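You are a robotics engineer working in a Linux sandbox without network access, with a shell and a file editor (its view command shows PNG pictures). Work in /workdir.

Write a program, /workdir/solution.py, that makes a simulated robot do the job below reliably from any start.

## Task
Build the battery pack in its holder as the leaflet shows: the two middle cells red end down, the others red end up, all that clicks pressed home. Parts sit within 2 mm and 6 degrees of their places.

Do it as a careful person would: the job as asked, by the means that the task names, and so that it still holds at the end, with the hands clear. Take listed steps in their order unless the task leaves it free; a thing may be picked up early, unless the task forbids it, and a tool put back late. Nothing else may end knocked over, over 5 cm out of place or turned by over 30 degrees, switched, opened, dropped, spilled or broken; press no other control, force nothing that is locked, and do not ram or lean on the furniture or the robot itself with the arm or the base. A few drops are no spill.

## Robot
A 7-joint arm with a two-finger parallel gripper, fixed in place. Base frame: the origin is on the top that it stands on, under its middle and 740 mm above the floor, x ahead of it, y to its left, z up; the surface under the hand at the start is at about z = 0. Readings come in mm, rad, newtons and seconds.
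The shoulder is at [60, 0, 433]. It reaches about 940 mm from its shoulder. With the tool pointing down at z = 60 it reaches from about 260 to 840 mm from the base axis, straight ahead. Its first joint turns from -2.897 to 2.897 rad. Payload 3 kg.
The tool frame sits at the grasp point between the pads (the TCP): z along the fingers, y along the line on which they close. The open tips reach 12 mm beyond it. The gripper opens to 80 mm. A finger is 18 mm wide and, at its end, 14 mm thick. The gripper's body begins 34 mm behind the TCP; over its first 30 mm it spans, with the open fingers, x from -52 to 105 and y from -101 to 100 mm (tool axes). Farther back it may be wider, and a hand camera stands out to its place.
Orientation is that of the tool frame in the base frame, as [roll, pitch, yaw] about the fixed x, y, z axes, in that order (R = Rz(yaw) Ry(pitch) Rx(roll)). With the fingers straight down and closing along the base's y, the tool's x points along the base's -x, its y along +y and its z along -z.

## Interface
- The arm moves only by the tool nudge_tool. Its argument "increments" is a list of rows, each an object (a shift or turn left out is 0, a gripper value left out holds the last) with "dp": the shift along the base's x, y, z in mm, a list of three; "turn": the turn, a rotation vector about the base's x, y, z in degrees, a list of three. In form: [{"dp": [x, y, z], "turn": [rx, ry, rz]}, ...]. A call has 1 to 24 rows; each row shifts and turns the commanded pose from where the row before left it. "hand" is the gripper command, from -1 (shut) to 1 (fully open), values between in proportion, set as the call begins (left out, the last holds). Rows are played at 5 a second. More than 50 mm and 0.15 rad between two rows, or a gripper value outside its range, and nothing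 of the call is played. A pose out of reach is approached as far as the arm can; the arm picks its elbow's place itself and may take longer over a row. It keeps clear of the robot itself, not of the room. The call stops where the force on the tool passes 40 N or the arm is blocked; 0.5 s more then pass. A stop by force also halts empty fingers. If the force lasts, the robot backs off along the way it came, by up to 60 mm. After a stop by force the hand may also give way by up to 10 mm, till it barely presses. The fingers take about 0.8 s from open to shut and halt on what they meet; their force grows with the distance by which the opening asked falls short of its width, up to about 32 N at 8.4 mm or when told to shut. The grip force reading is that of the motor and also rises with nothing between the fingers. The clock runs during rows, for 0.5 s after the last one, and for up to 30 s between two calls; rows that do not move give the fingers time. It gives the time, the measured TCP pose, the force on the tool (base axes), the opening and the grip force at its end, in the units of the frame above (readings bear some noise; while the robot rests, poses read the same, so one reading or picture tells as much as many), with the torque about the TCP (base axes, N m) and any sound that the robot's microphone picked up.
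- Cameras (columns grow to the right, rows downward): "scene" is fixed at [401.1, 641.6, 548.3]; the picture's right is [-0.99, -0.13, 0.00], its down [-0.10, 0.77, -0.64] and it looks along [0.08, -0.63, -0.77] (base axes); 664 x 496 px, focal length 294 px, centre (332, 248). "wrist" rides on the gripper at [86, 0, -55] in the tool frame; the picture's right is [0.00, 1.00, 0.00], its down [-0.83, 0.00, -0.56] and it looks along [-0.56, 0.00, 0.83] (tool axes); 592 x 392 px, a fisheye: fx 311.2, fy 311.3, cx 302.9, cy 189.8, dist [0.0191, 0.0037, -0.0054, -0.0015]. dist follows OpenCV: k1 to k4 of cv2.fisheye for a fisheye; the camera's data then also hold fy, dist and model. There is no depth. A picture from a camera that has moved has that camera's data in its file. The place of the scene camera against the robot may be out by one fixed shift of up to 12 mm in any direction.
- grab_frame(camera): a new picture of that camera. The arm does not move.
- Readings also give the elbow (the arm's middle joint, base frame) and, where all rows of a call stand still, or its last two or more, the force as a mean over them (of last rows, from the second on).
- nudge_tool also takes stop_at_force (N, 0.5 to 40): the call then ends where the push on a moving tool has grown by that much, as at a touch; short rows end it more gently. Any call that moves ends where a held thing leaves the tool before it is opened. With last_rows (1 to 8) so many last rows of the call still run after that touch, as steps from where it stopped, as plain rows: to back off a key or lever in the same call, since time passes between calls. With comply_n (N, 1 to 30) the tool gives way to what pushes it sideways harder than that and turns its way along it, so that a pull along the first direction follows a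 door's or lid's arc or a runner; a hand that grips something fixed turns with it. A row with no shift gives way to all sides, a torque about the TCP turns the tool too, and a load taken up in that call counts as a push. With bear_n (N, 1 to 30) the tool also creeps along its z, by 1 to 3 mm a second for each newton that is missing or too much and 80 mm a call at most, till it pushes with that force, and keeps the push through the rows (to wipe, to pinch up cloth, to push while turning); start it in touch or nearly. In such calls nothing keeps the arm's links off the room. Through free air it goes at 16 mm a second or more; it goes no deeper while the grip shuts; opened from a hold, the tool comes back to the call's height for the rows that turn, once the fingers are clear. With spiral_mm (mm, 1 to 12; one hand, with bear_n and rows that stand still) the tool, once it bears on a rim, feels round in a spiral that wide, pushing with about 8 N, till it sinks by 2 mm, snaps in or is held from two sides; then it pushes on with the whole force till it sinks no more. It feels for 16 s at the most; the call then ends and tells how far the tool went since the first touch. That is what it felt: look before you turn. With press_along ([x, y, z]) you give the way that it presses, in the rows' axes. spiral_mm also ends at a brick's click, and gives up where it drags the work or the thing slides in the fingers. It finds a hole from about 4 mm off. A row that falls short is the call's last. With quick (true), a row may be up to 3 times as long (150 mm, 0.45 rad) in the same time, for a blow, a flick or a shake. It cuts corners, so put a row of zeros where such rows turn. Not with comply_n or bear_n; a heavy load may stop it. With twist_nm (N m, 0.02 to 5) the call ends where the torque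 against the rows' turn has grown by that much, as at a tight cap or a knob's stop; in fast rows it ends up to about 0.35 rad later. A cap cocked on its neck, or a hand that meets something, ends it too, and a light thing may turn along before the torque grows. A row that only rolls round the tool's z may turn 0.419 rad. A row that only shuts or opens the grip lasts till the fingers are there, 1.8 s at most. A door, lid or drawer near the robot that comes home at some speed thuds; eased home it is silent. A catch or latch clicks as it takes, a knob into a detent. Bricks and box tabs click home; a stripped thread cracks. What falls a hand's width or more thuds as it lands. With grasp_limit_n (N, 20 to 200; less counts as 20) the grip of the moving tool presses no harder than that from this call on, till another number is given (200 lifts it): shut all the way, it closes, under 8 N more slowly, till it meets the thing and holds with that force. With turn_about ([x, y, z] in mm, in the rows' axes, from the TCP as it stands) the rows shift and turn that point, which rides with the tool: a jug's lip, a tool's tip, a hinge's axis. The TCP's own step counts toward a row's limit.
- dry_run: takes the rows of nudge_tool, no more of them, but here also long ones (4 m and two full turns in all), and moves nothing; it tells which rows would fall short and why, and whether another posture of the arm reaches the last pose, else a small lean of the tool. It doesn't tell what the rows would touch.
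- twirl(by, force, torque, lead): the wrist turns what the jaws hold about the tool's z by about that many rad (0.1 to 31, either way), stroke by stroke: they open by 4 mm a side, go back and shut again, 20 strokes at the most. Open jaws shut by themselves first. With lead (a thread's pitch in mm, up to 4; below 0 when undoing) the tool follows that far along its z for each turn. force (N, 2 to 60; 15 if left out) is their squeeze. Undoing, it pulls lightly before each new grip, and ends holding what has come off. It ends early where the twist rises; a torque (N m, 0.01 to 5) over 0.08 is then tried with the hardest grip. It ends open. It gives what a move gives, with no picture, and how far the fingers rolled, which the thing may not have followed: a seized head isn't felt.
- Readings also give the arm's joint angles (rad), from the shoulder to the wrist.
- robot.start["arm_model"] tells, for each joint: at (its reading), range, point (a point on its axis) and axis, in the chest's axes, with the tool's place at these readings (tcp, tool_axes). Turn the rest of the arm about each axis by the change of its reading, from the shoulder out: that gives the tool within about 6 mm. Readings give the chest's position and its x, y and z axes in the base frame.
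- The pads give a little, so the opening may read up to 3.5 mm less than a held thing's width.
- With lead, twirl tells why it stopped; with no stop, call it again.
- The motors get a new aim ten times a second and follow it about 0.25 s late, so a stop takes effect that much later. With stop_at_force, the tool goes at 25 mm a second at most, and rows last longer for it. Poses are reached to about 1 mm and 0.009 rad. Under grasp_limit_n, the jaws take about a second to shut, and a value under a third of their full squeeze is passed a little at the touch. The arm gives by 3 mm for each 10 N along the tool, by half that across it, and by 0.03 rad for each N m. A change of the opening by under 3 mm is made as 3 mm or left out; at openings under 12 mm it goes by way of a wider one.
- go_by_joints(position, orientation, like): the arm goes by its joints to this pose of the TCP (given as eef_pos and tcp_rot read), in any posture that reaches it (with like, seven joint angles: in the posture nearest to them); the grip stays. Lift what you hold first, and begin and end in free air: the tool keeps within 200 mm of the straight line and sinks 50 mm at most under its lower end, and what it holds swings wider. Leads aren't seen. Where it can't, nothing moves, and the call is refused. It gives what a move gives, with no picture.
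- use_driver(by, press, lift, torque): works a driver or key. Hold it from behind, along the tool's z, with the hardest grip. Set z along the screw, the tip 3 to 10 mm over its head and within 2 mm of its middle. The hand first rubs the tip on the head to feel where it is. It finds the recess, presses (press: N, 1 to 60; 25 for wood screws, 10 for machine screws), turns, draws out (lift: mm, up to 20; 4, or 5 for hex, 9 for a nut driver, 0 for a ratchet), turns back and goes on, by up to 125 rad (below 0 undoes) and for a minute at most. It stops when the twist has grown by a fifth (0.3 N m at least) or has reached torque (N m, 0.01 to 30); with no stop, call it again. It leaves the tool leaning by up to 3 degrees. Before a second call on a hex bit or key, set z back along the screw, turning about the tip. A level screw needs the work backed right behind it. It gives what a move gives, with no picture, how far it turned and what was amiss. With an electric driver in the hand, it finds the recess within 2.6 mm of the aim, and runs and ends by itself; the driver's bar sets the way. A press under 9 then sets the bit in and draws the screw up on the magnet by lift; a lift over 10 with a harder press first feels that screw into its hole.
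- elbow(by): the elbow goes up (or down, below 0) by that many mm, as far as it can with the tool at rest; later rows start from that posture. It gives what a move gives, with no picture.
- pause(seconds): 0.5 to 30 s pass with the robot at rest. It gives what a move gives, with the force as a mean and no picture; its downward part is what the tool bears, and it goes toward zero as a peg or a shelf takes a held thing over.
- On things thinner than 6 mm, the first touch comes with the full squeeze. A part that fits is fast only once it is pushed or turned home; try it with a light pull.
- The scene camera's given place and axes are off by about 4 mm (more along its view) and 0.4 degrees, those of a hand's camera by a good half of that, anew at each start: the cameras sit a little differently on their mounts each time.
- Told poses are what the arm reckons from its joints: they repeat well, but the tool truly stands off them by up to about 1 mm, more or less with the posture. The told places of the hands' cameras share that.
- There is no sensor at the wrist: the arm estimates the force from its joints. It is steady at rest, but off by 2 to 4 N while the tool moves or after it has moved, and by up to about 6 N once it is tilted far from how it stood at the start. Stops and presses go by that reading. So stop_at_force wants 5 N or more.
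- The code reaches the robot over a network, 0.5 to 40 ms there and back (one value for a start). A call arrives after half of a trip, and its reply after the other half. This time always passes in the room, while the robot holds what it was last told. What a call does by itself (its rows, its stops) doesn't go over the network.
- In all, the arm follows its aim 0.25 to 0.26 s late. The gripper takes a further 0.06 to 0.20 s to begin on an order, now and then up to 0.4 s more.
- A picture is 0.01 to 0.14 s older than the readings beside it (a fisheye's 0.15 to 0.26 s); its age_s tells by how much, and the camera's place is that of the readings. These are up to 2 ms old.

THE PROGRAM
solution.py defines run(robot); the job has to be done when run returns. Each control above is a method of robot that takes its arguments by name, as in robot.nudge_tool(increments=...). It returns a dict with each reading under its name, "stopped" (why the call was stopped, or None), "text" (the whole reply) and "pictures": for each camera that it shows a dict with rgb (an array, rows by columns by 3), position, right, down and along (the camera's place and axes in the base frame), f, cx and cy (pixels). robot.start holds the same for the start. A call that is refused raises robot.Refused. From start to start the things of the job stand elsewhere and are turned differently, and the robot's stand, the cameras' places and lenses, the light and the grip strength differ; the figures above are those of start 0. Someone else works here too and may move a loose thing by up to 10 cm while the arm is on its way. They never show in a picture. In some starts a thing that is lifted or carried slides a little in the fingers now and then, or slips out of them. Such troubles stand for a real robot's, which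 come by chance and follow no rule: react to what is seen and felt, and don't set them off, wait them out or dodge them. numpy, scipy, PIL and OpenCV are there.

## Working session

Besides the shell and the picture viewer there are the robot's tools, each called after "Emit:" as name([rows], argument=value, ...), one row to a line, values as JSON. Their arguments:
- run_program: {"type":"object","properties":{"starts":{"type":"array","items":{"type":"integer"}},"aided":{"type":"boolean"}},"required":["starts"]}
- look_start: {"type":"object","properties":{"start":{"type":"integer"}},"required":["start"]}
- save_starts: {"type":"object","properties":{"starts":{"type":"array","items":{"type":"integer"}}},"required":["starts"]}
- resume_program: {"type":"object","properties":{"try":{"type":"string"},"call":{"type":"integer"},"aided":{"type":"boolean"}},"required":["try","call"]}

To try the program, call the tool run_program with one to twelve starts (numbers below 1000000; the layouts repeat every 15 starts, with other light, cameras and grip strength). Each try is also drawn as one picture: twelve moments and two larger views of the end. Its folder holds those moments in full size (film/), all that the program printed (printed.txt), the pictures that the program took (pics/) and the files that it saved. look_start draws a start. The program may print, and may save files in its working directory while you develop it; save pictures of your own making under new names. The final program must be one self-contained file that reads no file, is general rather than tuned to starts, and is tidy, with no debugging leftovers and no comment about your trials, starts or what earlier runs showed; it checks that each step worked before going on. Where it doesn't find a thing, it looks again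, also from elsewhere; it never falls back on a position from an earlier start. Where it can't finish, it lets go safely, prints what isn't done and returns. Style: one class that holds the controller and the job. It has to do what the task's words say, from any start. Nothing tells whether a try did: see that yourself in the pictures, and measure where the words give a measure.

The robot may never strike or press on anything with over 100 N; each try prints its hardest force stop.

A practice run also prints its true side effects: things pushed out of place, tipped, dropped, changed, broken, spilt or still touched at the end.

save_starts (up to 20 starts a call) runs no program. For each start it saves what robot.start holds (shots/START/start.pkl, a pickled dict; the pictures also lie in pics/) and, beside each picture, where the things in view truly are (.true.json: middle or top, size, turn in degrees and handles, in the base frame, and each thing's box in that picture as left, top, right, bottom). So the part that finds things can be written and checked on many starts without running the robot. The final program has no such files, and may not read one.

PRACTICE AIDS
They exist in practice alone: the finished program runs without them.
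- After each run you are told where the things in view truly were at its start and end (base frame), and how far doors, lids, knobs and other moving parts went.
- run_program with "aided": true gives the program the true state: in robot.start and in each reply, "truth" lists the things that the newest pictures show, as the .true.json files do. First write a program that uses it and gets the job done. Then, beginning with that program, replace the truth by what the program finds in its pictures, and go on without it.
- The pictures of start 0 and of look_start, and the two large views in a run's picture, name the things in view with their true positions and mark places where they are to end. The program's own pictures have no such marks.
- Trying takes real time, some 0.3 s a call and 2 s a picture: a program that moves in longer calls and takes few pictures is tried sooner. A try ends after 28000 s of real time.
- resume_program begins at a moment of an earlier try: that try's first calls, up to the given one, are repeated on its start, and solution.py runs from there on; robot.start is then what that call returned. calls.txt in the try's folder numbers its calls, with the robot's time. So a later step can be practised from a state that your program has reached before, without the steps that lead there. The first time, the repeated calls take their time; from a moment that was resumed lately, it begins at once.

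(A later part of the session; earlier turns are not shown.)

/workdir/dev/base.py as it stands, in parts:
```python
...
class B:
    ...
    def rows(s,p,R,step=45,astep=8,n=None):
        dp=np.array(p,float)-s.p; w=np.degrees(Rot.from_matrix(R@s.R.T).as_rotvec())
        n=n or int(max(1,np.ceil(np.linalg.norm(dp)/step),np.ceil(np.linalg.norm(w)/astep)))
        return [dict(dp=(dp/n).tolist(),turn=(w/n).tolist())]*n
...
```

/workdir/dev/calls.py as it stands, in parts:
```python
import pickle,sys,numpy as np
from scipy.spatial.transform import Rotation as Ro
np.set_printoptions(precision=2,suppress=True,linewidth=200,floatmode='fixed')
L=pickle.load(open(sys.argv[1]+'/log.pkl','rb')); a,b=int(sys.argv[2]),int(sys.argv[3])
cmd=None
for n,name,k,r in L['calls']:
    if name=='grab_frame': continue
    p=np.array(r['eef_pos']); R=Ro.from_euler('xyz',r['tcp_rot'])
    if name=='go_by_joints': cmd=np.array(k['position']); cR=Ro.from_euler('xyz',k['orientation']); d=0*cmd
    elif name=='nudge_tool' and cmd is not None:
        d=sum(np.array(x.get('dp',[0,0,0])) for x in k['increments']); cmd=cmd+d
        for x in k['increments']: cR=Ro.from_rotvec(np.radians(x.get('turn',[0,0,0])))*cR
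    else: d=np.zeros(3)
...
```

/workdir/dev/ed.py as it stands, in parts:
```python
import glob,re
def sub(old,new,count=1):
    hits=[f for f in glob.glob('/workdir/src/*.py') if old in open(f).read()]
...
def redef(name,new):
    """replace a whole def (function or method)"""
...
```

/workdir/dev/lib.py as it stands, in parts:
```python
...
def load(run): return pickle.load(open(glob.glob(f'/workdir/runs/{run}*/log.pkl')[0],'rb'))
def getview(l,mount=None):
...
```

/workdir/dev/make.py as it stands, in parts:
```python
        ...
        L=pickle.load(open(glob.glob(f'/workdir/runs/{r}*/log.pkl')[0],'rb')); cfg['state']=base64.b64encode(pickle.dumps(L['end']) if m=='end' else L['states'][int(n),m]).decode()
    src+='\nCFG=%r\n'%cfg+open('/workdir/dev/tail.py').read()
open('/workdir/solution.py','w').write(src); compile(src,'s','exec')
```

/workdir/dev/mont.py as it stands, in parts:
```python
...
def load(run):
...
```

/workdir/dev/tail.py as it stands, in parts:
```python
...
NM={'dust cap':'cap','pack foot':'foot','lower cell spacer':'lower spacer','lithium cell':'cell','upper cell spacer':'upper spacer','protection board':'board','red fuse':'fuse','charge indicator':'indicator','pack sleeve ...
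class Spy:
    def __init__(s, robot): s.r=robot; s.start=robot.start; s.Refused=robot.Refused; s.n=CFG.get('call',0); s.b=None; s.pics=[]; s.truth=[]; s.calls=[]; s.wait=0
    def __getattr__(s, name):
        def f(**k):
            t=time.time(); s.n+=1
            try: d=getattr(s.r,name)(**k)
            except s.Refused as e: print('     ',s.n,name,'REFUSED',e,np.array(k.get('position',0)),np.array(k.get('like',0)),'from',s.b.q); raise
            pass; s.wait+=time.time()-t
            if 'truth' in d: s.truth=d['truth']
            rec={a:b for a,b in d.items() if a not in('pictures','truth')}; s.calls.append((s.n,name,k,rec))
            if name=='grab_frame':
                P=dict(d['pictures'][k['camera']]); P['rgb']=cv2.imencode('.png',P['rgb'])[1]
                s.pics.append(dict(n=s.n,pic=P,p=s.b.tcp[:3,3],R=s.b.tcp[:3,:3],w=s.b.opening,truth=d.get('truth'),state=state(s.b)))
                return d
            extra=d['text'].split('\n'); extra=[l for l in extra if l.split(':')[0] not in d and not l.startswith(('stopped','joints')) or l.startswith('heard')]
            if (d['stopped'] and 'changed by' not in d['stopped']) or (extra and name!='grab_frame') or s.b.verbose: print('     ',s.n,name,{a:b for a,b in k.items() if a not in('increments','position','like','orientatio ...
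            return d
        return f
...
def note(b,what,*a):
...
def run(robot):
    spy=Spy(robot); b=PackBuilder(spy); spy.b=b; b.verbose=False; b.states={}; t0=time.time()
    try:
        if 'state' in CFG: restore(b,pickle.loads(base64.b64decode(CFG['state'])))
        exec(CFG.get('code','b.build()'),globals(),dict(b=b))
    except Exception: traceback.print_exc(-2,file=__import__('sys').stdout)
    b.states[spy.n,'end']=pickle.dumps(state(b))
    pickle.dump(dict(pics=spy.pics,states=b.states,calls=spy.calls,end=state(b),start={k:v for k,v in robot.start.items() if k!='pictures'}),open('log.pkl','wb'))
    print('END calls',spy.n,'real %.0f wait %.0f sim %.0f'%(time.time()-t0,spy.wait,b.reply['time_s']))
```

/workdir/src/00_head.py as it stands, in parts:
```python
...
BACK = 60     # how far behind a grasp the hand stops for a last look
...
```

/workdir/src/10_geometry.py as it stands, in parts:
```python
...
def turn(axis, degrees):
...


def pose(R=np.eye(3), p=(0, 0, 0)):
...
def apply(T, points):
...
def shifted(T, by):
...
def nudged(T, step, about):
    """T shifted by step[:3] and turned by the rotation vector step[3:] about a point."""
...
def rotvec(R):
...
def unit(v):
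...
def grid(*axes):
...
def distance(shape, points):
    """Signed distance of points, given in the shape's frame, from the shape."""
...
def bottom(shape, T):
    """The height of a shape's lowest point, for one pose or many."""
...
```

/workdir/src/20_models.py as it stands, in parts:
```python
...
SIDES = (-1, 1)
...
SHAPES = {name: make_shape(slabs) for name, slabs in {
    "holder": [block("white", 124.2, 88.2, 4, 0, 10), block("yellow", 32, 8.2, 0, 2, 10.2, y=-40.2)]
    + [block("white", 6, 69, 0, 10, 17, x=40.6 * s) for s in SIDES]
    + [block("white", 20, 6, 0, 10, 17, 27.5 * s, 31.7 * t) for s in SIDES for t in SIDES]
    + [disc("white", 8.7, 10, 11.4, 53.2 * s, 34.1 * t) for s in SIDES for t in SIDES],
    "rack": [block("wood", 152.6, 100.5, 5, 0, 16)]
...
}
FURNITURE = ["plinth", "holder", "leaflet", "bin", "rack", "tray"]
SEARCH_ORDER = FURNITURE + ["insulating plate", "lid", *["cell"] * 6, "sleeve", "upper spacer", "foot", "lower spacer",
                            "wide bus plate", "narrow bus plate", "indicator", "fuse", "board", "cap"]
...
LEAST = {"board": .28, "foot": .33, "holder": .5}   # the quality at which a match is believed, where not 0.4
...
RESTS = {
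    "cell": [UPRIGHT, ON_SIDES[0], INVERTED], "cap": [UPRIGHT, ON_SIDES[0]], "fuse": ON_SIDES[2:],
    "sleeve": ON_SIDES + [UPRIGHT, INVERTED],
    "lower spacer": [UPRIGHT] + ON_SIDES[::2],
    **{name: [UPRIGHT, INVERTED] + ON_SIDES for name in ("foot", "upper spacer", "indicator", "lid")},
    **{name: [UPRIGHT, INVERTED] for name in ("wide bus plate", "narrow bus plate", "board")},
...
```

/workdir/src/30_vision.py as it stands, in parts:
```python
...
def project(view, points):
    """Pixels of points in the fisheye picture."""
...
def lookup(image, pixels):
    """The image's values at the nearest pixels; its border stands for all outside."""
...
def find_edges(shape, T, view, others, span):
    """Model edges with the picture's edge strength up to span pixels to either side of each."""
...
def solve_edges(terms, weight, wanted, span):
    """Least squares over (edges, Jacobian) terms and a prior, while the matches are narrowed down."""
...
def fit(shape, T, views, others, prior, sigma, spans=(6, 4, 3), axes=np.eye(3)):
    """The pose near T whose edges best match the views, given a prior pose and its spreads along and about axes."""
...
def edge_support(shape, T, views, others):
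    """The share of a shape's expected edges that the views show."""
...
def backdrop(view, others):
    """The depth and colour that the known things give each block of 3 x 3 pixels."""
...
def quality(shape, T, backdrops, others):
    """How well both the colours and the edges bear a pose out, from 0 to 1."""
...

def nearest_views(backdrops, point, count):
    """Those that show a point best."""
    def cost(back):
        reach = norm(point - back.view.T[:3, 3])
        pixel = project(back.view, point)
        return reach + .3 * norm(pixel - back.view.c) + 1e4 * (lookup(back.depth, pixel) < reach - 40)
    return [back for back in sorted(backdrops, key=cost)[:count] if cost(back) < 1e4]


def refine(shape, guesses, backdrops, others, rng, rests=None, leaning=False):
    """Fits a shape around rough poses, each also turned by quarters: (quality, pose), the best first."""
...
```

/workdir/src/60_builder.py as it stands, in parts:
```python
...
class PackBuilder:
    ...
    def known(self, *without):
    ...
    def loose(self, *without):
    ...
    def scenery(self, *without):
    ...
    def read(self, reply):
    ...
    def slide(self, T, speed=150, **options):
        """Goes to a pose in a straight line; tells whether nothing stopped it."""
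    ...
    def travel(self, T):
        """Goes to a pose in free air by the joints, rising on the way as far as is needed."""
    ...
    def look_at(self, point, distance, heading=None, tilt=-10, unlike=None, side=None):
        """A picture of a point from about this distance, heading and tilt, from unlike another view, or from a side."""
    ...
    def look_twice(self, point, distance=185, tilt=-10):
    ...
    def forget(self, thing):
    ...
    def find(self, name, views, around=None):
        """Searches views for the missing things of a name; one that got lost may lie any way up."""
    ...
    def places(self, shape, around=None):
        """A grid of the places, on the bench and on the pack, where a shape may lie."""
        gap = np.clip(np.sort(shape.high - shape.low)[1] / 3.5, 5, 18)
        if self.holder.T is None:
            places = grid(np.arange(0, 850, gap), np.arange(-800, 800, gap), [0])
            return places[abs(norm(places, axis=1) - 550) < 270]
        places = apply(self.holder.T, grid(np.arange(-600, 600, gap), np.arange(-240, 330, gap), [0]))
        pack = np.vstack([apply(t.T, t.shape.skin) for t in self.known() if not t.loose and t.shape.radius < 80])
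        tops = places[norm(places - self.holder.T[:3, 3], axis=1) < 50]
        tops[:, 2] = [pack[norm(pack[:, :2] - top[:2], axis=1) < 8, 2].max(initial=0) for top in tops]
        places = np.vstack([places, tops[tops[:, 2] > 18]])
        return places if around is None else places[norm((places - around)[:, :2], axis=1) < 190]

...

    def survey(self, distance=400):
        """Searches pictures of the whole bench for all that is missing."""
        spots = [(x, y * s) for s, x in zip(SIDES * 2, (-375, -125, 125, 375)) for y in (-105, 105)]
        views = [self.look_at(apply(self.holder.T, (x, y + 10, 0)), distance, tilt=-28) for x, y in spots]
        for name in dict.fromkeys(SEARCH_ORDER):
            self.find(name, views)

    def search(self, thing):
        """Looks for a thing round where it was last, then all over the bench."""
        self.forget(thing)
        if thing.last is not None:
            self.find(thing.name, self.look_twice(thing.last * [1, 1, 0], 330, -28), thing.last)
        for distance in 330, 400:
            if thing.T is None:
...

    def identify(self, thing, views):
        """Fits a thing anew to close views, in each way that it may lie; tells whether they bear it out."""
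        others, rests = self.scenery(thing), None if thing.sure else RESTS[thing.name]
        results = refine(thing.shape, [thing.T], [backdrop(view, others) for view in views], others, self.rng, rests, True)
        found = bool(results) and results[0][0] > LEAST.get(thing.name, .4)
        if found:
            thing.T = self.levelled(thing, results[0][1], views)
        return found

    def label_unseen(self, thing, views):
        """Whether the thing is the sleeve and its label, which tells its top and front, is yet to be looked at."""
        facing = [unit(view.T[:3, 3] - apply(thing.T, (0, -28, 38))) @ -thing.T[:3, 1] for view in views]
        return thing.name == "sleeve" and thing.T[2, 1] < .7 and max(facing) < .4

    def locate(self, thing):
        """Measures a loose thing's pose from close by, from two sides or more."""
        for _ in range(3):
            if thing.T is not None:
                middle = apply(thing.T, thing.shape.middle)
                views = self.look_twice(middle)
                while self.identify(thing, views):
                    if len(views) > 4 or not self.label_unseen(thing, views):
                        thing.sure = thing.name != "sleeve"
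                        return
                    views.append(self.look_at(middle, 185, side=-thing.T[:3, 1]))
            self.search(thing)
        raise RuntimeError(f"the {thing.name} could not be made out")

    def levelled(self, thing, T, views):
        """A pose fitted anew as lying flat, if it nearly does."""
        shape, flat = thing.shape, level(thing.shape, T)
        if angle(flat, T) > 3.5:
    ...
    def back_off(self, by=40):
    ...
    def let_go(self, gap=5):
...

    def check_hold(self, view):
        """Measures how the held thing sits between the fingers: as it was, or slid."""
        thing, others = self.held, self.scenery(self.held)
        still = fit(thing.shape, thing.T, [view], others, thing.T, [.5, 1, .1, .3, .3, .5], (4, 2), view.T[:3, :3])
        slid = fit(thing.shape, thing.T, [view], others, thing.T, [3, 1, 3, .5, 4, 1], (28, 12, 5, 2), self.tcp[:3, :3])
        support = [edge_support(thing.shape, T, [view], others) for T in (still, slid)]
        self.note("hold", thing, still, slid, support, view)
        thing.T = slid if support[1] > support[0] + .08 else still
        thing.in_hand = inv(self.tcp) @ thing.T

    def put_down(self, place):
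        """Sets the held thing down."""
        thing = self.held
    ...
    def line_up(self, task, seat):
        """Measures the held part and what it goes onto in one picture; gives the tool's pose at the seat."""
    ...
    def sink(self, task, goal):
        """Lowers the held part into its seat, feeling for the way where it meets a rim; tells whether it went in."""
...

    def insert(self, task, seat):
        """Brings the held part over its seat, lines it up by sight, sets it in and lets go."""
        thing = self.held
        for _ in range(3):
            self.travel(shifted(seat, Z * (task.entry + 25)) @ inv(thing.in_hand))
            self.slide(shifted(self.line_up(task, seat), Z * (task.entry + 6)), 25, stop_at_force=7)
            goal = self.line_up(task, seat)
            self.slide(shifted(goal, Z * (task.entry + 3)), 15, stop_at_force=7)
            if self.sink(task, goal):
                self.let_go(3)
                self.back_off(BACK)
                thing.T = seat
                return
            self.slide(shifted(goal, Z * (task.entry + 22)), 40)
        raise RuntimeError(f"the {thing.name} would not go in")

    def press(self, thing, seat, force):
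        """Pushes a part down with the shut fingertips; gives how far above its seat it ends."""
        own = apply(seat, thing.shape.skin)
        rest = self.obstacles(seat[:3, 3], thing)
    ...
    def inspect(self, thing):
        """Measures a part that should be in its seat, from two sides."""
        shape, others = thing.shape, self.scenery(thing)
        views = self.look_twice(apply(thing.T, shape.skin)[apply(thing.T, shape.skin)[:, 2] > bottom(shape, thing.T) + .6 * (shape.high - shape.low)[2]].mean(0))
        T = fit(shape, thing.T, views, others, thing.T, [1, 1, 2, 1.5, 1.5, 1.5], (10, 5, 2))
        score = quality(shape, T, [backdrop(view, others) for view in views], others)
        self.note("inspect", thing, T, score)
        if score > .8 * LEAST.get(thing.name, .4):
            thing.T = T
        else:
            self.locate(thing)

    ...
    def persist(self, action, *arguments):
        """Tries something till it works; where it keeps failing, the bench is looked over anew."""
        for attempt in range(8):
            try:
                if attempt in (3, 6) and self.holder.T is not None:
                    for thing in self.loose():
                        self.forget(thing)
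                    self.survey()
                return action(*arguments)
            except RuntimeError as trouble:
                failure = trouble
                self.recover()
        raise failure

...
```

```bash
cd /workdir && cat > /tmp/e.py <<'E'
exec(open('/workdir/dev/ed.py').read())
sub('''FURNITURE = [''','''# The rib and the print that tell these parts from themselves turned half round an axis: rows of points on the mark.
MARKS = {
    "upper spacer": SimpleNamespace(axis=Z, rows=grid(np.arange(6, 16, .5), range(-5, 6), [13]).reshape(20, -1, 3)),
    "sleeve": SimpleNamespace(axis=-Y, rows=grid(np.r_[-23:-17:.5, 17:23:.5], [-28.2], range(29, 36)).reshape(24, -1, 3)),
}
FURNITURE = [''')
sub('''def nearest_views(''','''def facing(mark, T, view):
    """How squarely a view faces a mark."""
    return unit(apply(inv(T), view.T[:3, 3]) - mark.rows.mean((0, 1))) @ mark.axis


def contrast(mark, T, views):
    """How strongly the views show a pattern at the place of a mark."""
    total = 0
    for view in views:
        profile = np.log(lookup(view.rgb, project(view, apply(T, mark.rows))).mean((1, 2)) + 10)
        total += profile.std() * (facing(mark, T, view) > .3)
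    return total


def nearest_views(''')
redef('identify','''
    def identify(self, thing, views):
        """Fits a thing anew to close views, in each way that it may lie; tells whether they bear it out."""
        shape, others, rests = thing.shape, self.scenery(thing), None if thing.sure else RESTS[thing.name]
        results = refine(shape, [thing.T], [backdrop(view, others) for view in views], others, self.rng, rests, True)
        if not results or results[0][0] < LEAST.get(thing.name, .4):
            return False
        T, mark = results[0][1], MARKS.get(thing.name)
        if mark:
            twin = T @ nudged(np.eye(4), np.r_[0, 0, 0, np.pi * mark.axis], shape.middle)
            T = max(T, twin, key=lambda P: contrast(mark, P, views))
        thing.T = self.levelled(thing, T, views)
        return True
''')
redef('label_unseen','')
redef('locate','''
    def locate(self, thing):
        """Measures a loose thing's pose from close by, from two sides and from that of its mark."""
        mark = MARKS.get(thing.name)
        for _ in range(3):
            if thing.T is not None:
                middle = apply(thing.T, thing.shape.middle)
                views = self.look_twice(middle)
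                while self.identify(thing, views):
                    side = thing.T[:3, :3] @ mark.axis if mark else -Z
                    if side[2] < -.7 or len(views) > 4 or any(facing(mark, thing.T, view) > .4 for view in views):
                        thing.sure = not mark
                        return
                    views.append(self.look_at(middle, 185, side=side))
            self.search(thing)
        raise RuntimeError(f"the {thing.name} could not be made out")
''')
E
python /tmp/e.py; cat > /tmp/s.py <<'E'
exec(open('/workdir/dev/lib.py').read())
for r,name,R,a,b in [('019_start1','upper spacer',turn(Z,180),620,680),('018','sleeve',turn(Y,180),916,970)]:
  L=load(r); sh=SHAPES[name]
  for l in [l for l in L['pics'] if a<l['n']<=b]:
    S=l['state']; t=[t for t in S['things'] if t['name']==name][0]; v=getview(l); T=t['T']
    if T is None or norm(v.T[:3,3]-T[:3,3])>240: continue
    o=[(SHAPES[u['name']],u['T']) for u in S['things'] if u is not t and u['T'] is not None]
    T=fit(sh,T,[v],o,T,[2,2,1,.5,.5,2],(8,3,2)); T2=T@pose(R,sh.middle-R@sh.middle)
    print(r,l['n'],'%.3f %.3f'%(contrast(MARKS[name],T,[v]),contrast(MARKS[name],T2,[v])))
E
python /tmp/s.py; sed -n 3,12p runs/019_start13/printed.txt | cut -c1-200
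```

```text
019_start1 624 0.041 0.022
019_start1 627 0.164 0.004
019_start1 631 0.422 0.004
019_start1 642 0.000 0.000
019_start1 650 0.073 0.007
019_start1 653 0.072 0.013
019_start1 657 0.034 0.210
019_start1 666 0.019 0.229
019_start1 669 0.016 0.199
019_start1 676 0.004 0.099
019_start1 679 0.025 0.074
018 920 0.081 0.152
018 923 0.021 0.136
018 927 0.026 0.157
018 939 0.209 0.194
018 944 0.000 0.000
018 951 0.003 0.158
018 963 0.025 0.401
  locate@63 fuse c=[ 333.5 -284.     7.5] up=[0.7  0.07 0.71] yaw 0.5 truth d=[0.5 0.  1.5] yaw 5.0 tilt 48 
  plan_shift@70 w 19 gap 6 tcp(part) [10.5 -0.  18.2] tilt 16 cam +16 -> [ 464. -529.   10.] up [ 1. -0.  0.] 
  pick@70 w 17.9 off [ 0.4 -0.1 -0.3] [-0.  -0.2 -0.3] 
    hold@85 still 0.82 [-0.2 -0.1 -0.1] [ 0.7  0.  -0.8] | slid 0.89 [ 0.8  0.1 -1.1] [ 0.8 -0.5 -2.5] | true [-0.7  0.1  1.6] 
  locate@89 fuse c=[ 457.7 -533.6    4.4] up=[ 1.  0. -0.] yaw -60.0 truth d=[-0.3 -0.6  1.4] yaw 36.0 tilt 90 
  plan_shift@96 w 19 gap 6 tcp(part) [13.1 -0.  12.2] tilt 0 cam -0 -> [ 464. -529.    6.] up [ 1. -0.  0.] 
  !! pick the fingers missed the fuse
  locate@107 board c=[ 517.4 -298.6   11.7] up=[0.   0.23 0.97] yaw 66.9 truth d=[ 0.4 -0.6  1.7] yaw 67.0 tilt 15 
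  plan_shift@113 w 8 gap 6 tcp(part) [-24.4   0.   15. ] tilt 13 cam +13 -> [ 301. -380.    4.] up [0. 0. 1.] 
  pick@113 w 7.2 off [-0.4  0.  -0.5] [ 0.   0.1 -0.1] 
```

```bash
cd /workdir && for r in "108 117" "145 153" "286 294" "378 386" "414 422" "663 671" "695 714"; do python dev/calls.py runs/019_start1 $r | cut -c1-170; echo; done; python - <<'E'
import pickle
L=pickle.load(open('/workdir/runs/019_start1/log.pkl','rb'))
for n,name,k,r in L['calls']:
    if n in (116,117,704): print(n,r['stopped'],'|',[l for l in r['text'].split('\n') if l.split(':')[0] not in r])
E
```

```text
108 go_by 0 d [0.00 0.00 0.00] p [499.90  55.20  60.10] p-cmd [0.64 0.26 0.10] [ 0.09 -0.06  0.42] F [ 0.20 -0.30  0.30] t 163.6 
109 go_by 0 d [0.00 0.00 0.00] p [499.60  55.20  57.40] p-cmd [ 0.34  0.26 -0.30] [ 0.09 -0.06 -0.10] F [1.20 0.10 0.00] t 164.3 
110 pause 0 d [0.00 0.00 0.00] p [499.60  55.20  57.60] p-cmd [ 0.34  0.26 -0.10] [ 0.09 -0.06 -0.10] F [ 1.10 -0.10  0.30] t 165.3 
112 nudge 4 d [  0.24   0.38 -19.21] p [500.20  55.60  38.30] p-cmd [ 0.69  0.28 -0.19] [0.03 0.07 0.02] F [ 0.30 -0.50  0.30] t 166.9 
113 pause 0 d [0.00 0.00 0.00] p [500.20  55.60  38.10] p-cmd [ 0.69  0.28 -0.39] [0.03 0.07 0.02] F [ 0.70 -0.10  0.50] t 167.9 
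115 nudge 1 d [-0.01 -0.31 -2.91] p [500.00  55.60  36.10] p-cmd [0.51 0.60 0.52] [0.06 0.04 0.24] F [0.00 0.00 0.80] t 168.9 
116 nudge 11 d [  0.00   0.00 -13.00] p [499.50  55.40  30.70] p-cmd [0.01 0.40 8.12] [0.06 0.04 0.24] F [-0.40 -0.50  0.60] t 170.9 S
117 nudge 3 d [0 0 0] p [499.10  55.20  25.40] p-cmd [-0.39  0.20  2.82] [ 0.06  0.27 -0.28] F [-1.10  0.90  0.40] t 179.1 S

145 go_by 0 d [0.00 0.00 0.00] p [499.60  54.90 119.50] p-cmd [ 0.05 -0.03 -0.50] [ 0.14  0.25 -0.11] F [ 1.30 -1.50  1.60] t 213.1 
146 go_by 0 d [0.00 0.00 0.00] p [500.00  55.20  63.60] p-cmd [ 0.45  0.27 -0.76] [-0.03 -0.04 -0.05] F [-0.10 -0.60 -0.80] t 214.1 
147 pause 0 d [0.00 0.00 0.00] p [500.20  55.10  64.00] p-cmd [ 0.65  0.17 -0.36] [-0.03 -0.04 -0.05] F [-0.20 -0.50 -1.00] t 215.1 
149 nudge 4 d [ -0.05   0.35 -19.23] p [499.20  55.80  44.90] p-cmd [-0.31  0.53 -0.22] [-0.15 -0.40 -0.05] F [ 1.20 -1.10  0.90] t 216.7 
150 pause 0 d [0.00 0.00 0.00] p [499.30  55.80  45.20] p-cmd [-0.21  0.53  0.08] [-0.03 -0.40 -0.05] F [ 1.10 -1.20  0.90] t 217.7 
152 nudge 2 d [-0.28 -1.05 -2.80] p [499.70  54.60  42.50] p-cmd [0.48 0.38 0.17] [-0.15 -0.08 -0.20] F [ 0.50 -1.60 -0.30] t 218.9 
153 nudge 10 d [  0.00   0.00 -11.00] p [500.00  54.80  34.20] p-cmd [0.78 0.58 2.87] [ 0.08 -0.48 -0.20] F [0.00 0.40 0.20] t 221.5 S

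286 nudge 3 d [ 0.00  0.00 25.00] p [ 620.10 -105.10   80.20] p-cmd [-0.27  0.15 -0.68] [ 0.15 -0.14  0.11] F [-0.30 -0.30  0.80] t 393.8 
287 go_by 0 d [0.00 0.00 0.00] p [499.10  43.00 116.80] p-cmd [0.12 0.18 0.02] [-0.13 -0.19  0.27] F [ 0.00 -0.30 -1.00] t 396.0 
288 pause 0 d [0.00 0.00 0.00] p [499.10  42.80 116.60] p-cmd [ 0.12 -0.02 -0.18] [-0.14 -0.19  0.33] F [ 0.10 -0.20 -0.90] t 397.0 
290 nudge 4 d [ -0.58   0.10 -19.35] p [499.30  42.90  97.50] p-cmd [ 0.90 -0.01  0.06] [-0.09  0.14  0.08] F [-0.70  0.80  0.70] t 398.7 
291 pause 0 d [0.00 0.00 0.00] p [499.20  43.00  97.60] p-cmd [0.80 0.09 0.16] [-0.11  0.09  0.19] F [-0.70  0.70  0.20] t 399.7 
293 nudge 2 d [-0.19  0.21 -3.06] p [498.90  42.90  94.10] p-cmd [ 0.69 -0.23 -0.28] [-0.13  0.19  0.29] F [-0.20  0.60  0.00] t 400.8 
294 nudge 9 d [  0.00   0.00 -10.00] p [498.50  43.40  84.40] p-cmd [0.29 0.27 0.02] [-0.13  0.19  0.29] F [-0.90 -0.20  0.20] t 403.1 

378 go_by 0 d [0.00 0.00 0.00] p [499.60  67.40 190.30] p-cmd [0.41 0.03 0.30] [-0.05 -0.03  0.14] F [-0.30 -1.30 -0.10] t 514.7 
379 go_by 0 d [0.00 0.00 0.00] p [499.70  67.80 117.40] p-cmd [ 0.51  0.43 -0.07] [-0.08  0.02 -0.04] F [-0.20 -0.30  0.50] t 515.8 
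380 pause 0 d [0.00 0.00 0.00] p [499.60  67.70 117.60] p-cmd [0.41 0.33 0.13] [-0.08  0.02 -0.04] F [-0.20 -0.10  0.40] t 516.8 
382 nudge 4 d [ -0.56   0.63 -19.19] p [499.00  68.60  98.20] p-cmd [ 0.37  0.60 -0.08] [-0.03 -0.17 -0.01] F [-0.10 -0.10  0.20] t 518.3 
383 pause 0 d [0.00 0.00 0.00] p [499.00  68.60  98.40] p-cmd [0.37 0.60 0.12] [-0.03 -0.17 -0.01] F [-0.20 -0.40  0.40] t 519.3 
385 nudge 1 d [-0.11 -0.31 -2.94] p [498.60  67.50  94.80] p-cmd [ 0.08 -0.19 -0.55] [ 0.07 -0.25  0.02] F [0.30 0.60 0.40] t 520.2 
386 nudge 9 d [  0.00   0.00 -10.00] p [499.40  68.00  85.50] p-cmd [0.88 0.31 0.15] [ 0.07 -0.25  0.02] F [0.00 0.50 0.90] t 522.5 

414 go_by 0 d [0.00 0.00 0.00] p [477.70  41.70 189.80] p-cmd [ 0.17 -0.85 -0.20] [-0.08  0.11 -0.17] F [-0.50 -0.70  0.00] t 558.1 
415 go_by 0 d [0.00 0.00 0.00] p [477.40  42.90 112.70] p-cmd [-0.13  0.35  0.22] [-0.08  0.11 -0.05] F [-0.20 -0.40  0.50] t 559.2 
416 pause 0 d [0.00 0.00 0.00] p [477.50  43.00 112.20] p-cmd [-0.03  0.45 -0.28] [-0.08  0.11 -0.05] F [ 0.10 -0.20  0.70] t 560.2 
418 nudge 4 d [ -1.26   0.59 -18.99] p [476.20  43.30  93.90] p-cmd [-0.08  0.16  0.41] [-0.19  0.12  0.29] F [0.00 0.70 0.50] t 561.7 
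419 pause 0 d [0.00 0.00 0.00] p [476.30  43.40  94.00] p-cmd [0.02 0.26 0.51] [-0.19  0.12  0.29] F [-0.20  0.90  0.70] t 562.7 
421 nudge 1 d [ 0.16 -0.18 -2.88] p [476.80  43.20  91.00] p-cmd [0.36 0.24 0.39] [-0.19  0.24  0.05] F [-1.10  0.10  0.10] t 563.6 
422 nudge 9 d [  0.00   0.00 -10.00] p [476.60  43.10  81.20] p-cmd [0.16 0.14 0.59] [-0.19  0.24  0.05] F [0.30 1.20 0.90] t 565.9 

663 go_by 0 d [ 0.00 -0.00  0.00] p [ 620.20 -106.70  120.00] p-cmd [ 0.50  0.20 -0.00] [-0.00 -0.00  0.06] F [-1.10 -0.30 -0.40] t 875.1 
664 go_by 0 d [0.00 0.00 0.00] p [499.40  55.30 120.50] p-cmd [0.47 0.26 0.14] [-0.03  0.08 -0.25] F [ 0.60  1.40 -0.40] t 877.7 
665 pause 0 d [0.00 0.00 0.00] p [499.50  55.20 120.40] p-cmd [0.57 0.16 0.04] [-0.03  0.08 -0.25] F [ 0.50  1.30 -0.20] t 878.7 
667 nudge 4 d [ -0.28   0.61 -19.01] p [499.30  56.00 101.50] p-cmd [0.65 0.36 0.14] [ 0.10 -0.14 -0.08] F [-1.10 -0.10  0.80] t 880.6 
668 pause 0 d [0.00 0.00 0.00] p [499.20  56.00 101.20] p-cmd [ 0.55  0.36 -0.16] [ 0.10 -0.14 -0.08] F [-1.20 -0.30  0.30] t 881.6 
670 nudge 2 d [ 0.23  0.41 -2.98] p [499.30  56.00  98.50] p-cmd [ 0.42 -0.06  0.12] [ 0.14 -0.13 -0.05] F [-0.70  0.10  1.00] t 883.2 
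671 nudge 13 d [  0.00   0.00 -15.00] p [499.20  56.30  86.40] p-cmd [0.32 0.24 3.02] [ 0.14 -0.01 -0.05] F [ 0.30 -0.30  2.10] t 886.6 S

695 go_by 0 d [ 0.00 -0.00  0.00] p [ 511.70 -115.10  120.10] p-cmd [-0.30  0.20  0.10] [ 0.01  0.11 -0.00] F [-0.70 -0.70 -0.10] t 915.6 
696 go_by 0 d [0.00 0.00 0.00] p [488.90  55.80 128.00] p-cmd [0.14 1.00 0.19] [-0.16  0.05  0.11] F [-0.60 -0.70 -1.00] t 917.4 
697 pause 0 d [0.00 0.00 0.00] p [488.90  55.50 127.90] p-cmd [0.14 0.70 0.09] [-0.16  0.05  0.11] F [-0.50 -0.60 -0.90] t 918.4 
699 nudge 4 d [ -0.39   1.50 -19.10] p [488.10  56.30 108.60] p-cmd [-0.27 -0.00 -0.10] [-0.11 -0.22 -0.17] F [0.40 0.70 0.30] t 919.9 
700 pause 0 d [0.00 0.00 0.00] p [488.20  56.30 108.80] p-cmd [-0.17 -0.00  0.10] [-0.11 -0.22 -0.17] F [0.40 0.90 0.40] t 920.9 
702 nudge 1 d [-0.12 -0.29 -2.84] p [488.20  56.30 105.90] p-cmd [-0.05  0.29  0.04] [-0.08 -0.32 -0.32] F [0.00 0.80 0.20] t 922.0 
703 nudge 8 d [ 0.00  0.00 -9.00] p [489.10  56.50 103.20] p-cmd [0.85 0.49 6.34] [ 0.02 -0.38 -0.32] F [-0.10  0.10  2.10] t 923.8 S
704 nudge 3 d [0 0 0] p [490.20  54.10 102.80] p-cmd [ 1.95 -1.91  5.94] [ 0.21 -0.16 -1.30] F [-1.70  1.00  5.70] t 940.9 
705 nudge 3 d [-1.95  1.91 22.06] p [487.90  55.70 122.10] p-cmd [ 1.60 -2.23  3.17] [ 0.26 -0.02 -0.30] F [0.50 0.90 0.30] t 942.0 
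706 go_by 0 d [0.00 0.00 0.00] p [488.90  54.20 127.60] p-cmd [ 0.34 -0.55 -0.21] [ 0.10  0.20 -0.05] F [0.10 0.70 0.00] t 942.7 
707 pause 0 d [0.00 0.00 0.00] p [489.00  54.40 127.60] p-cmd [ 0.44 -0.35 -0.21] [ 0.05  0.10 -0.05] F [0.10 0.90 0.00] t 943.7 
709 nudge 4 d [ -0.07  -0.53 -19.22] p [488.80  55.00 108.30] p-cmd [ 0.31  0.78 -0.29] [-0.01  0.19  0.08] F [-0.50  0.50  0.20] t 945.3 
710 pause 0 d [0.00 0.00 0.00] p [488.70  54.90 108.50] p-cmd [ 0.21  0.68 -0.09] [-0.01  0.19  0.08] F [-0.50  0.50  0.10] t 946.3 
712 nudge 1 d [-0.33  0.39 -2.90] p [488.90  54.80 105.80] p-cmd [0.74 0.19 0.12] [-0.10  0.11 -0.06] F [-1.30  0.50  0.10] t 947.3 
713 nudge 8 d [ 0.00  0.00 -9.00] p [489.40  54.70 102.60] p-cmd [1.24 0.09 5.92] [-0.10  0.11 -0.06] F [-1.00  0.30  0.80] t 949.3 S
714 nudge 3 d [0 0 0] p [487.00  56.20 102.30] p-cmd [-1.16  1.59  5.62] [-0.15 -0.20 -1.04] F [-1.00 -0.50  8.70] t 966.4 

116 stopped in row 8: the force on the tool changed by as much as was asked; the commanded pose now lies on the row's line, as far along as the tool got | []
117 stopped in row 3: it sank and bears again, or is held from two sides; the commanded pose is now the measured one | []
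704 None | []
```

```bash
cd /workdir && cat > /tmp/e.py <<'E'
exec(open('/workdir/dev/ed.py').read())
sub('total += profile.std() *','total += (profile[2:] - profile[:-2]).std() *')
redef('fit','''
def fit(shape, T, views, others, prior, sigma, spans=(6, 4, 3), axes=np.eye(3), pivot=None):
    """The pose near T whose edges best match the views, given a prior pose and its spreads along and about axes."""
    scaled = np.kron(np.eye(2), axes) / np.r_[sigma[:3], np.radians(sigma[3:])]
    pivot = shape.middle if pivot is None else pivot
    for span in spans:
        about = apply(T, pivot)
        edges = [find_edges(shape, T, view, others, span) for view in views]
        terms = [(e, np.hstack([e.gain, np.cross(e.where - about, e.gain)])) for e in edges if e]
        wanted = np.r_[apply(prior, pivot) - about, rotvec(prior[:3, :3] @ T[:3, :3].T)]
        T = nudged(T, solve_edges(terms, scaled @ scaled.T, wanted, span), about)
    return T
''')
redef('check_hold','''
    def check_hold(self, view):
        """Measures how the held thing sits between the fingers: as it was, or slid down and swung between the pads."""
        thing, others, pads = self.held, self.scenery(self.held), self.tcp[:3, 1]
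        axes, pivot = np.c_[unit(np.cross(pads, Z)), pads, Z], apply(inv(thing.in_hand), 5 * Z)
        still = fit(thing.shape, thing.T, [view], others, thing.T, [.5, 1, .1, .3, .3, .5], (4, 2), view.T[:3, :3])
        slid = fit(thing.shape, thing.T, [view], others, thing.T, [.6, .4, 3.5, .5, 4, 1], (28, 12, 5, 2), axes, pivot)
        support = [edge_support(thing.shape, T, [view], others) for T in (still, slid)]
        self.note("hold", thing, still, slid, support, view)
        thing.T = slid if support[1] > support[0] + .08 else still
        thing.in_hand = inv(self.tcp) @ thing.T
''')
redef('insert','''
    def insert(self, task, seat):
        """Brings the held part over its seat, lines it up by sight, sets it in and lets go."""
        thing = self.held
        for _ in range(3):
            self.travel(shifted(seat, Z * (task.entry + 25)) @ inv(thing.in_hand))
            lags = [self.tcp - self.aim]
            for above, speed in (6, 25), (3, 15):
                goal = self.line_up(task, seat)
                self.slide(shifted(goal, Z * (task.entry + above)), speed, stop_at_force=7)
                lags.append(self.tcp - self.aim)
            if self.sink(task, shifted(goal, -np.mean(lags, 0)[:3, 3] * [.8, .8, 0])):
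                self.let_go(3)
                self.back_off(BACK)
                thing.T = seat
                return
            self.slide(shifted(goal, Z * (task.entry + 22)), 40)
        raise RuntimeError(f"the {thing.name} would not go in")
''')
sub('''        pack = np.vstack([apply(t.T, t.shape.skin) for t in self.known() if not t.loose and t.shape.radius < 80])
''','''        for thing in self.known():
            if thing.name in ("plinth", "leaflet", "bin"):
                places = places[distance(thing.shape, apply(inv(thing.T), places + 80 * Z)) > 0]
        pack = np.vstack([apply(t.T, t.shape.skin) for t in self.known() if not t.loose and t.shape.radius < 80])
''')
redef('survey','''
    def survey(self, distance=400):
        """Searches pictures of the whole bench for all that is missing or no longer where it was."""
        spots = [(x, y * s) for s, x in zip(SIDES * 2, (-375, -125, 125, 375)) for y in (-105, 105)]
        views = [self.look_at(apply(self.holder.T, (x, y + 10, 0)), distance, tilt=-28) for x, y in spots]
        for thing in self.loose():
            others = self.scenery(thing)
            near = nearest_views([backdrop(view, others) for view in views], apply(thing.T, thing.shape.middle), 3)
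            if quality(thing.shape, thing.T, near, others) < .6 * LEAST.get(thing.name, .4):
                self.forget(thing)
        for name in dict.fromkeys(SEARCH_ORDER):
            self.find(name, views)
''')
sub('''                if attempt in (3, 6) and self.holder.T is not None:
                    for thing in self.loose():
                        self.forget(thing)
                    self.survey()''','''                if attempt in (3, 6) and self.holder.T is not None:
                    self.survey()''')
sub('''        views = self.look_twice(apply(thing.T, shape.skin)[apply(thing.T, shape.skin)[:, 2] > bottom(shape, thing.T) + .6 * (shape.high - shape.low)[2]].mean(0))
''','''        views = self.look_twice(apply(thing.T, shape.middle) + Z * .4 * (shape.high - shape.low)[2])
''')
t=open('/workdir/dev/tail.py').read()
t=t.replace("class Spy:","""import builtins,sys
LOG=open('log.txt','w',1)
def print(*a,**k):
    builtins.print(*a,file=LOG)
    if str(a[0]).startswith(('Stopped','The pack','END','  !! do')): SHORT.append(' '.join(map(str,a))[:110].replace('  !! do ',''))
SHORT=[]
class Spy:""").replace("traceback.print_exc(-2,file=__import__('sys').stdout)","traceback.print_exc(-2,file=sys.stdout); traceback.print_exc(file=LOG)")
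t+="    builtins.print(' | '.join(SHORT[-8:]))\n"
open('/workdir/dev/tail.py','w').write(t)
E
python /tmp/e.py && python dev/make.py
```

```text
(no output)
```

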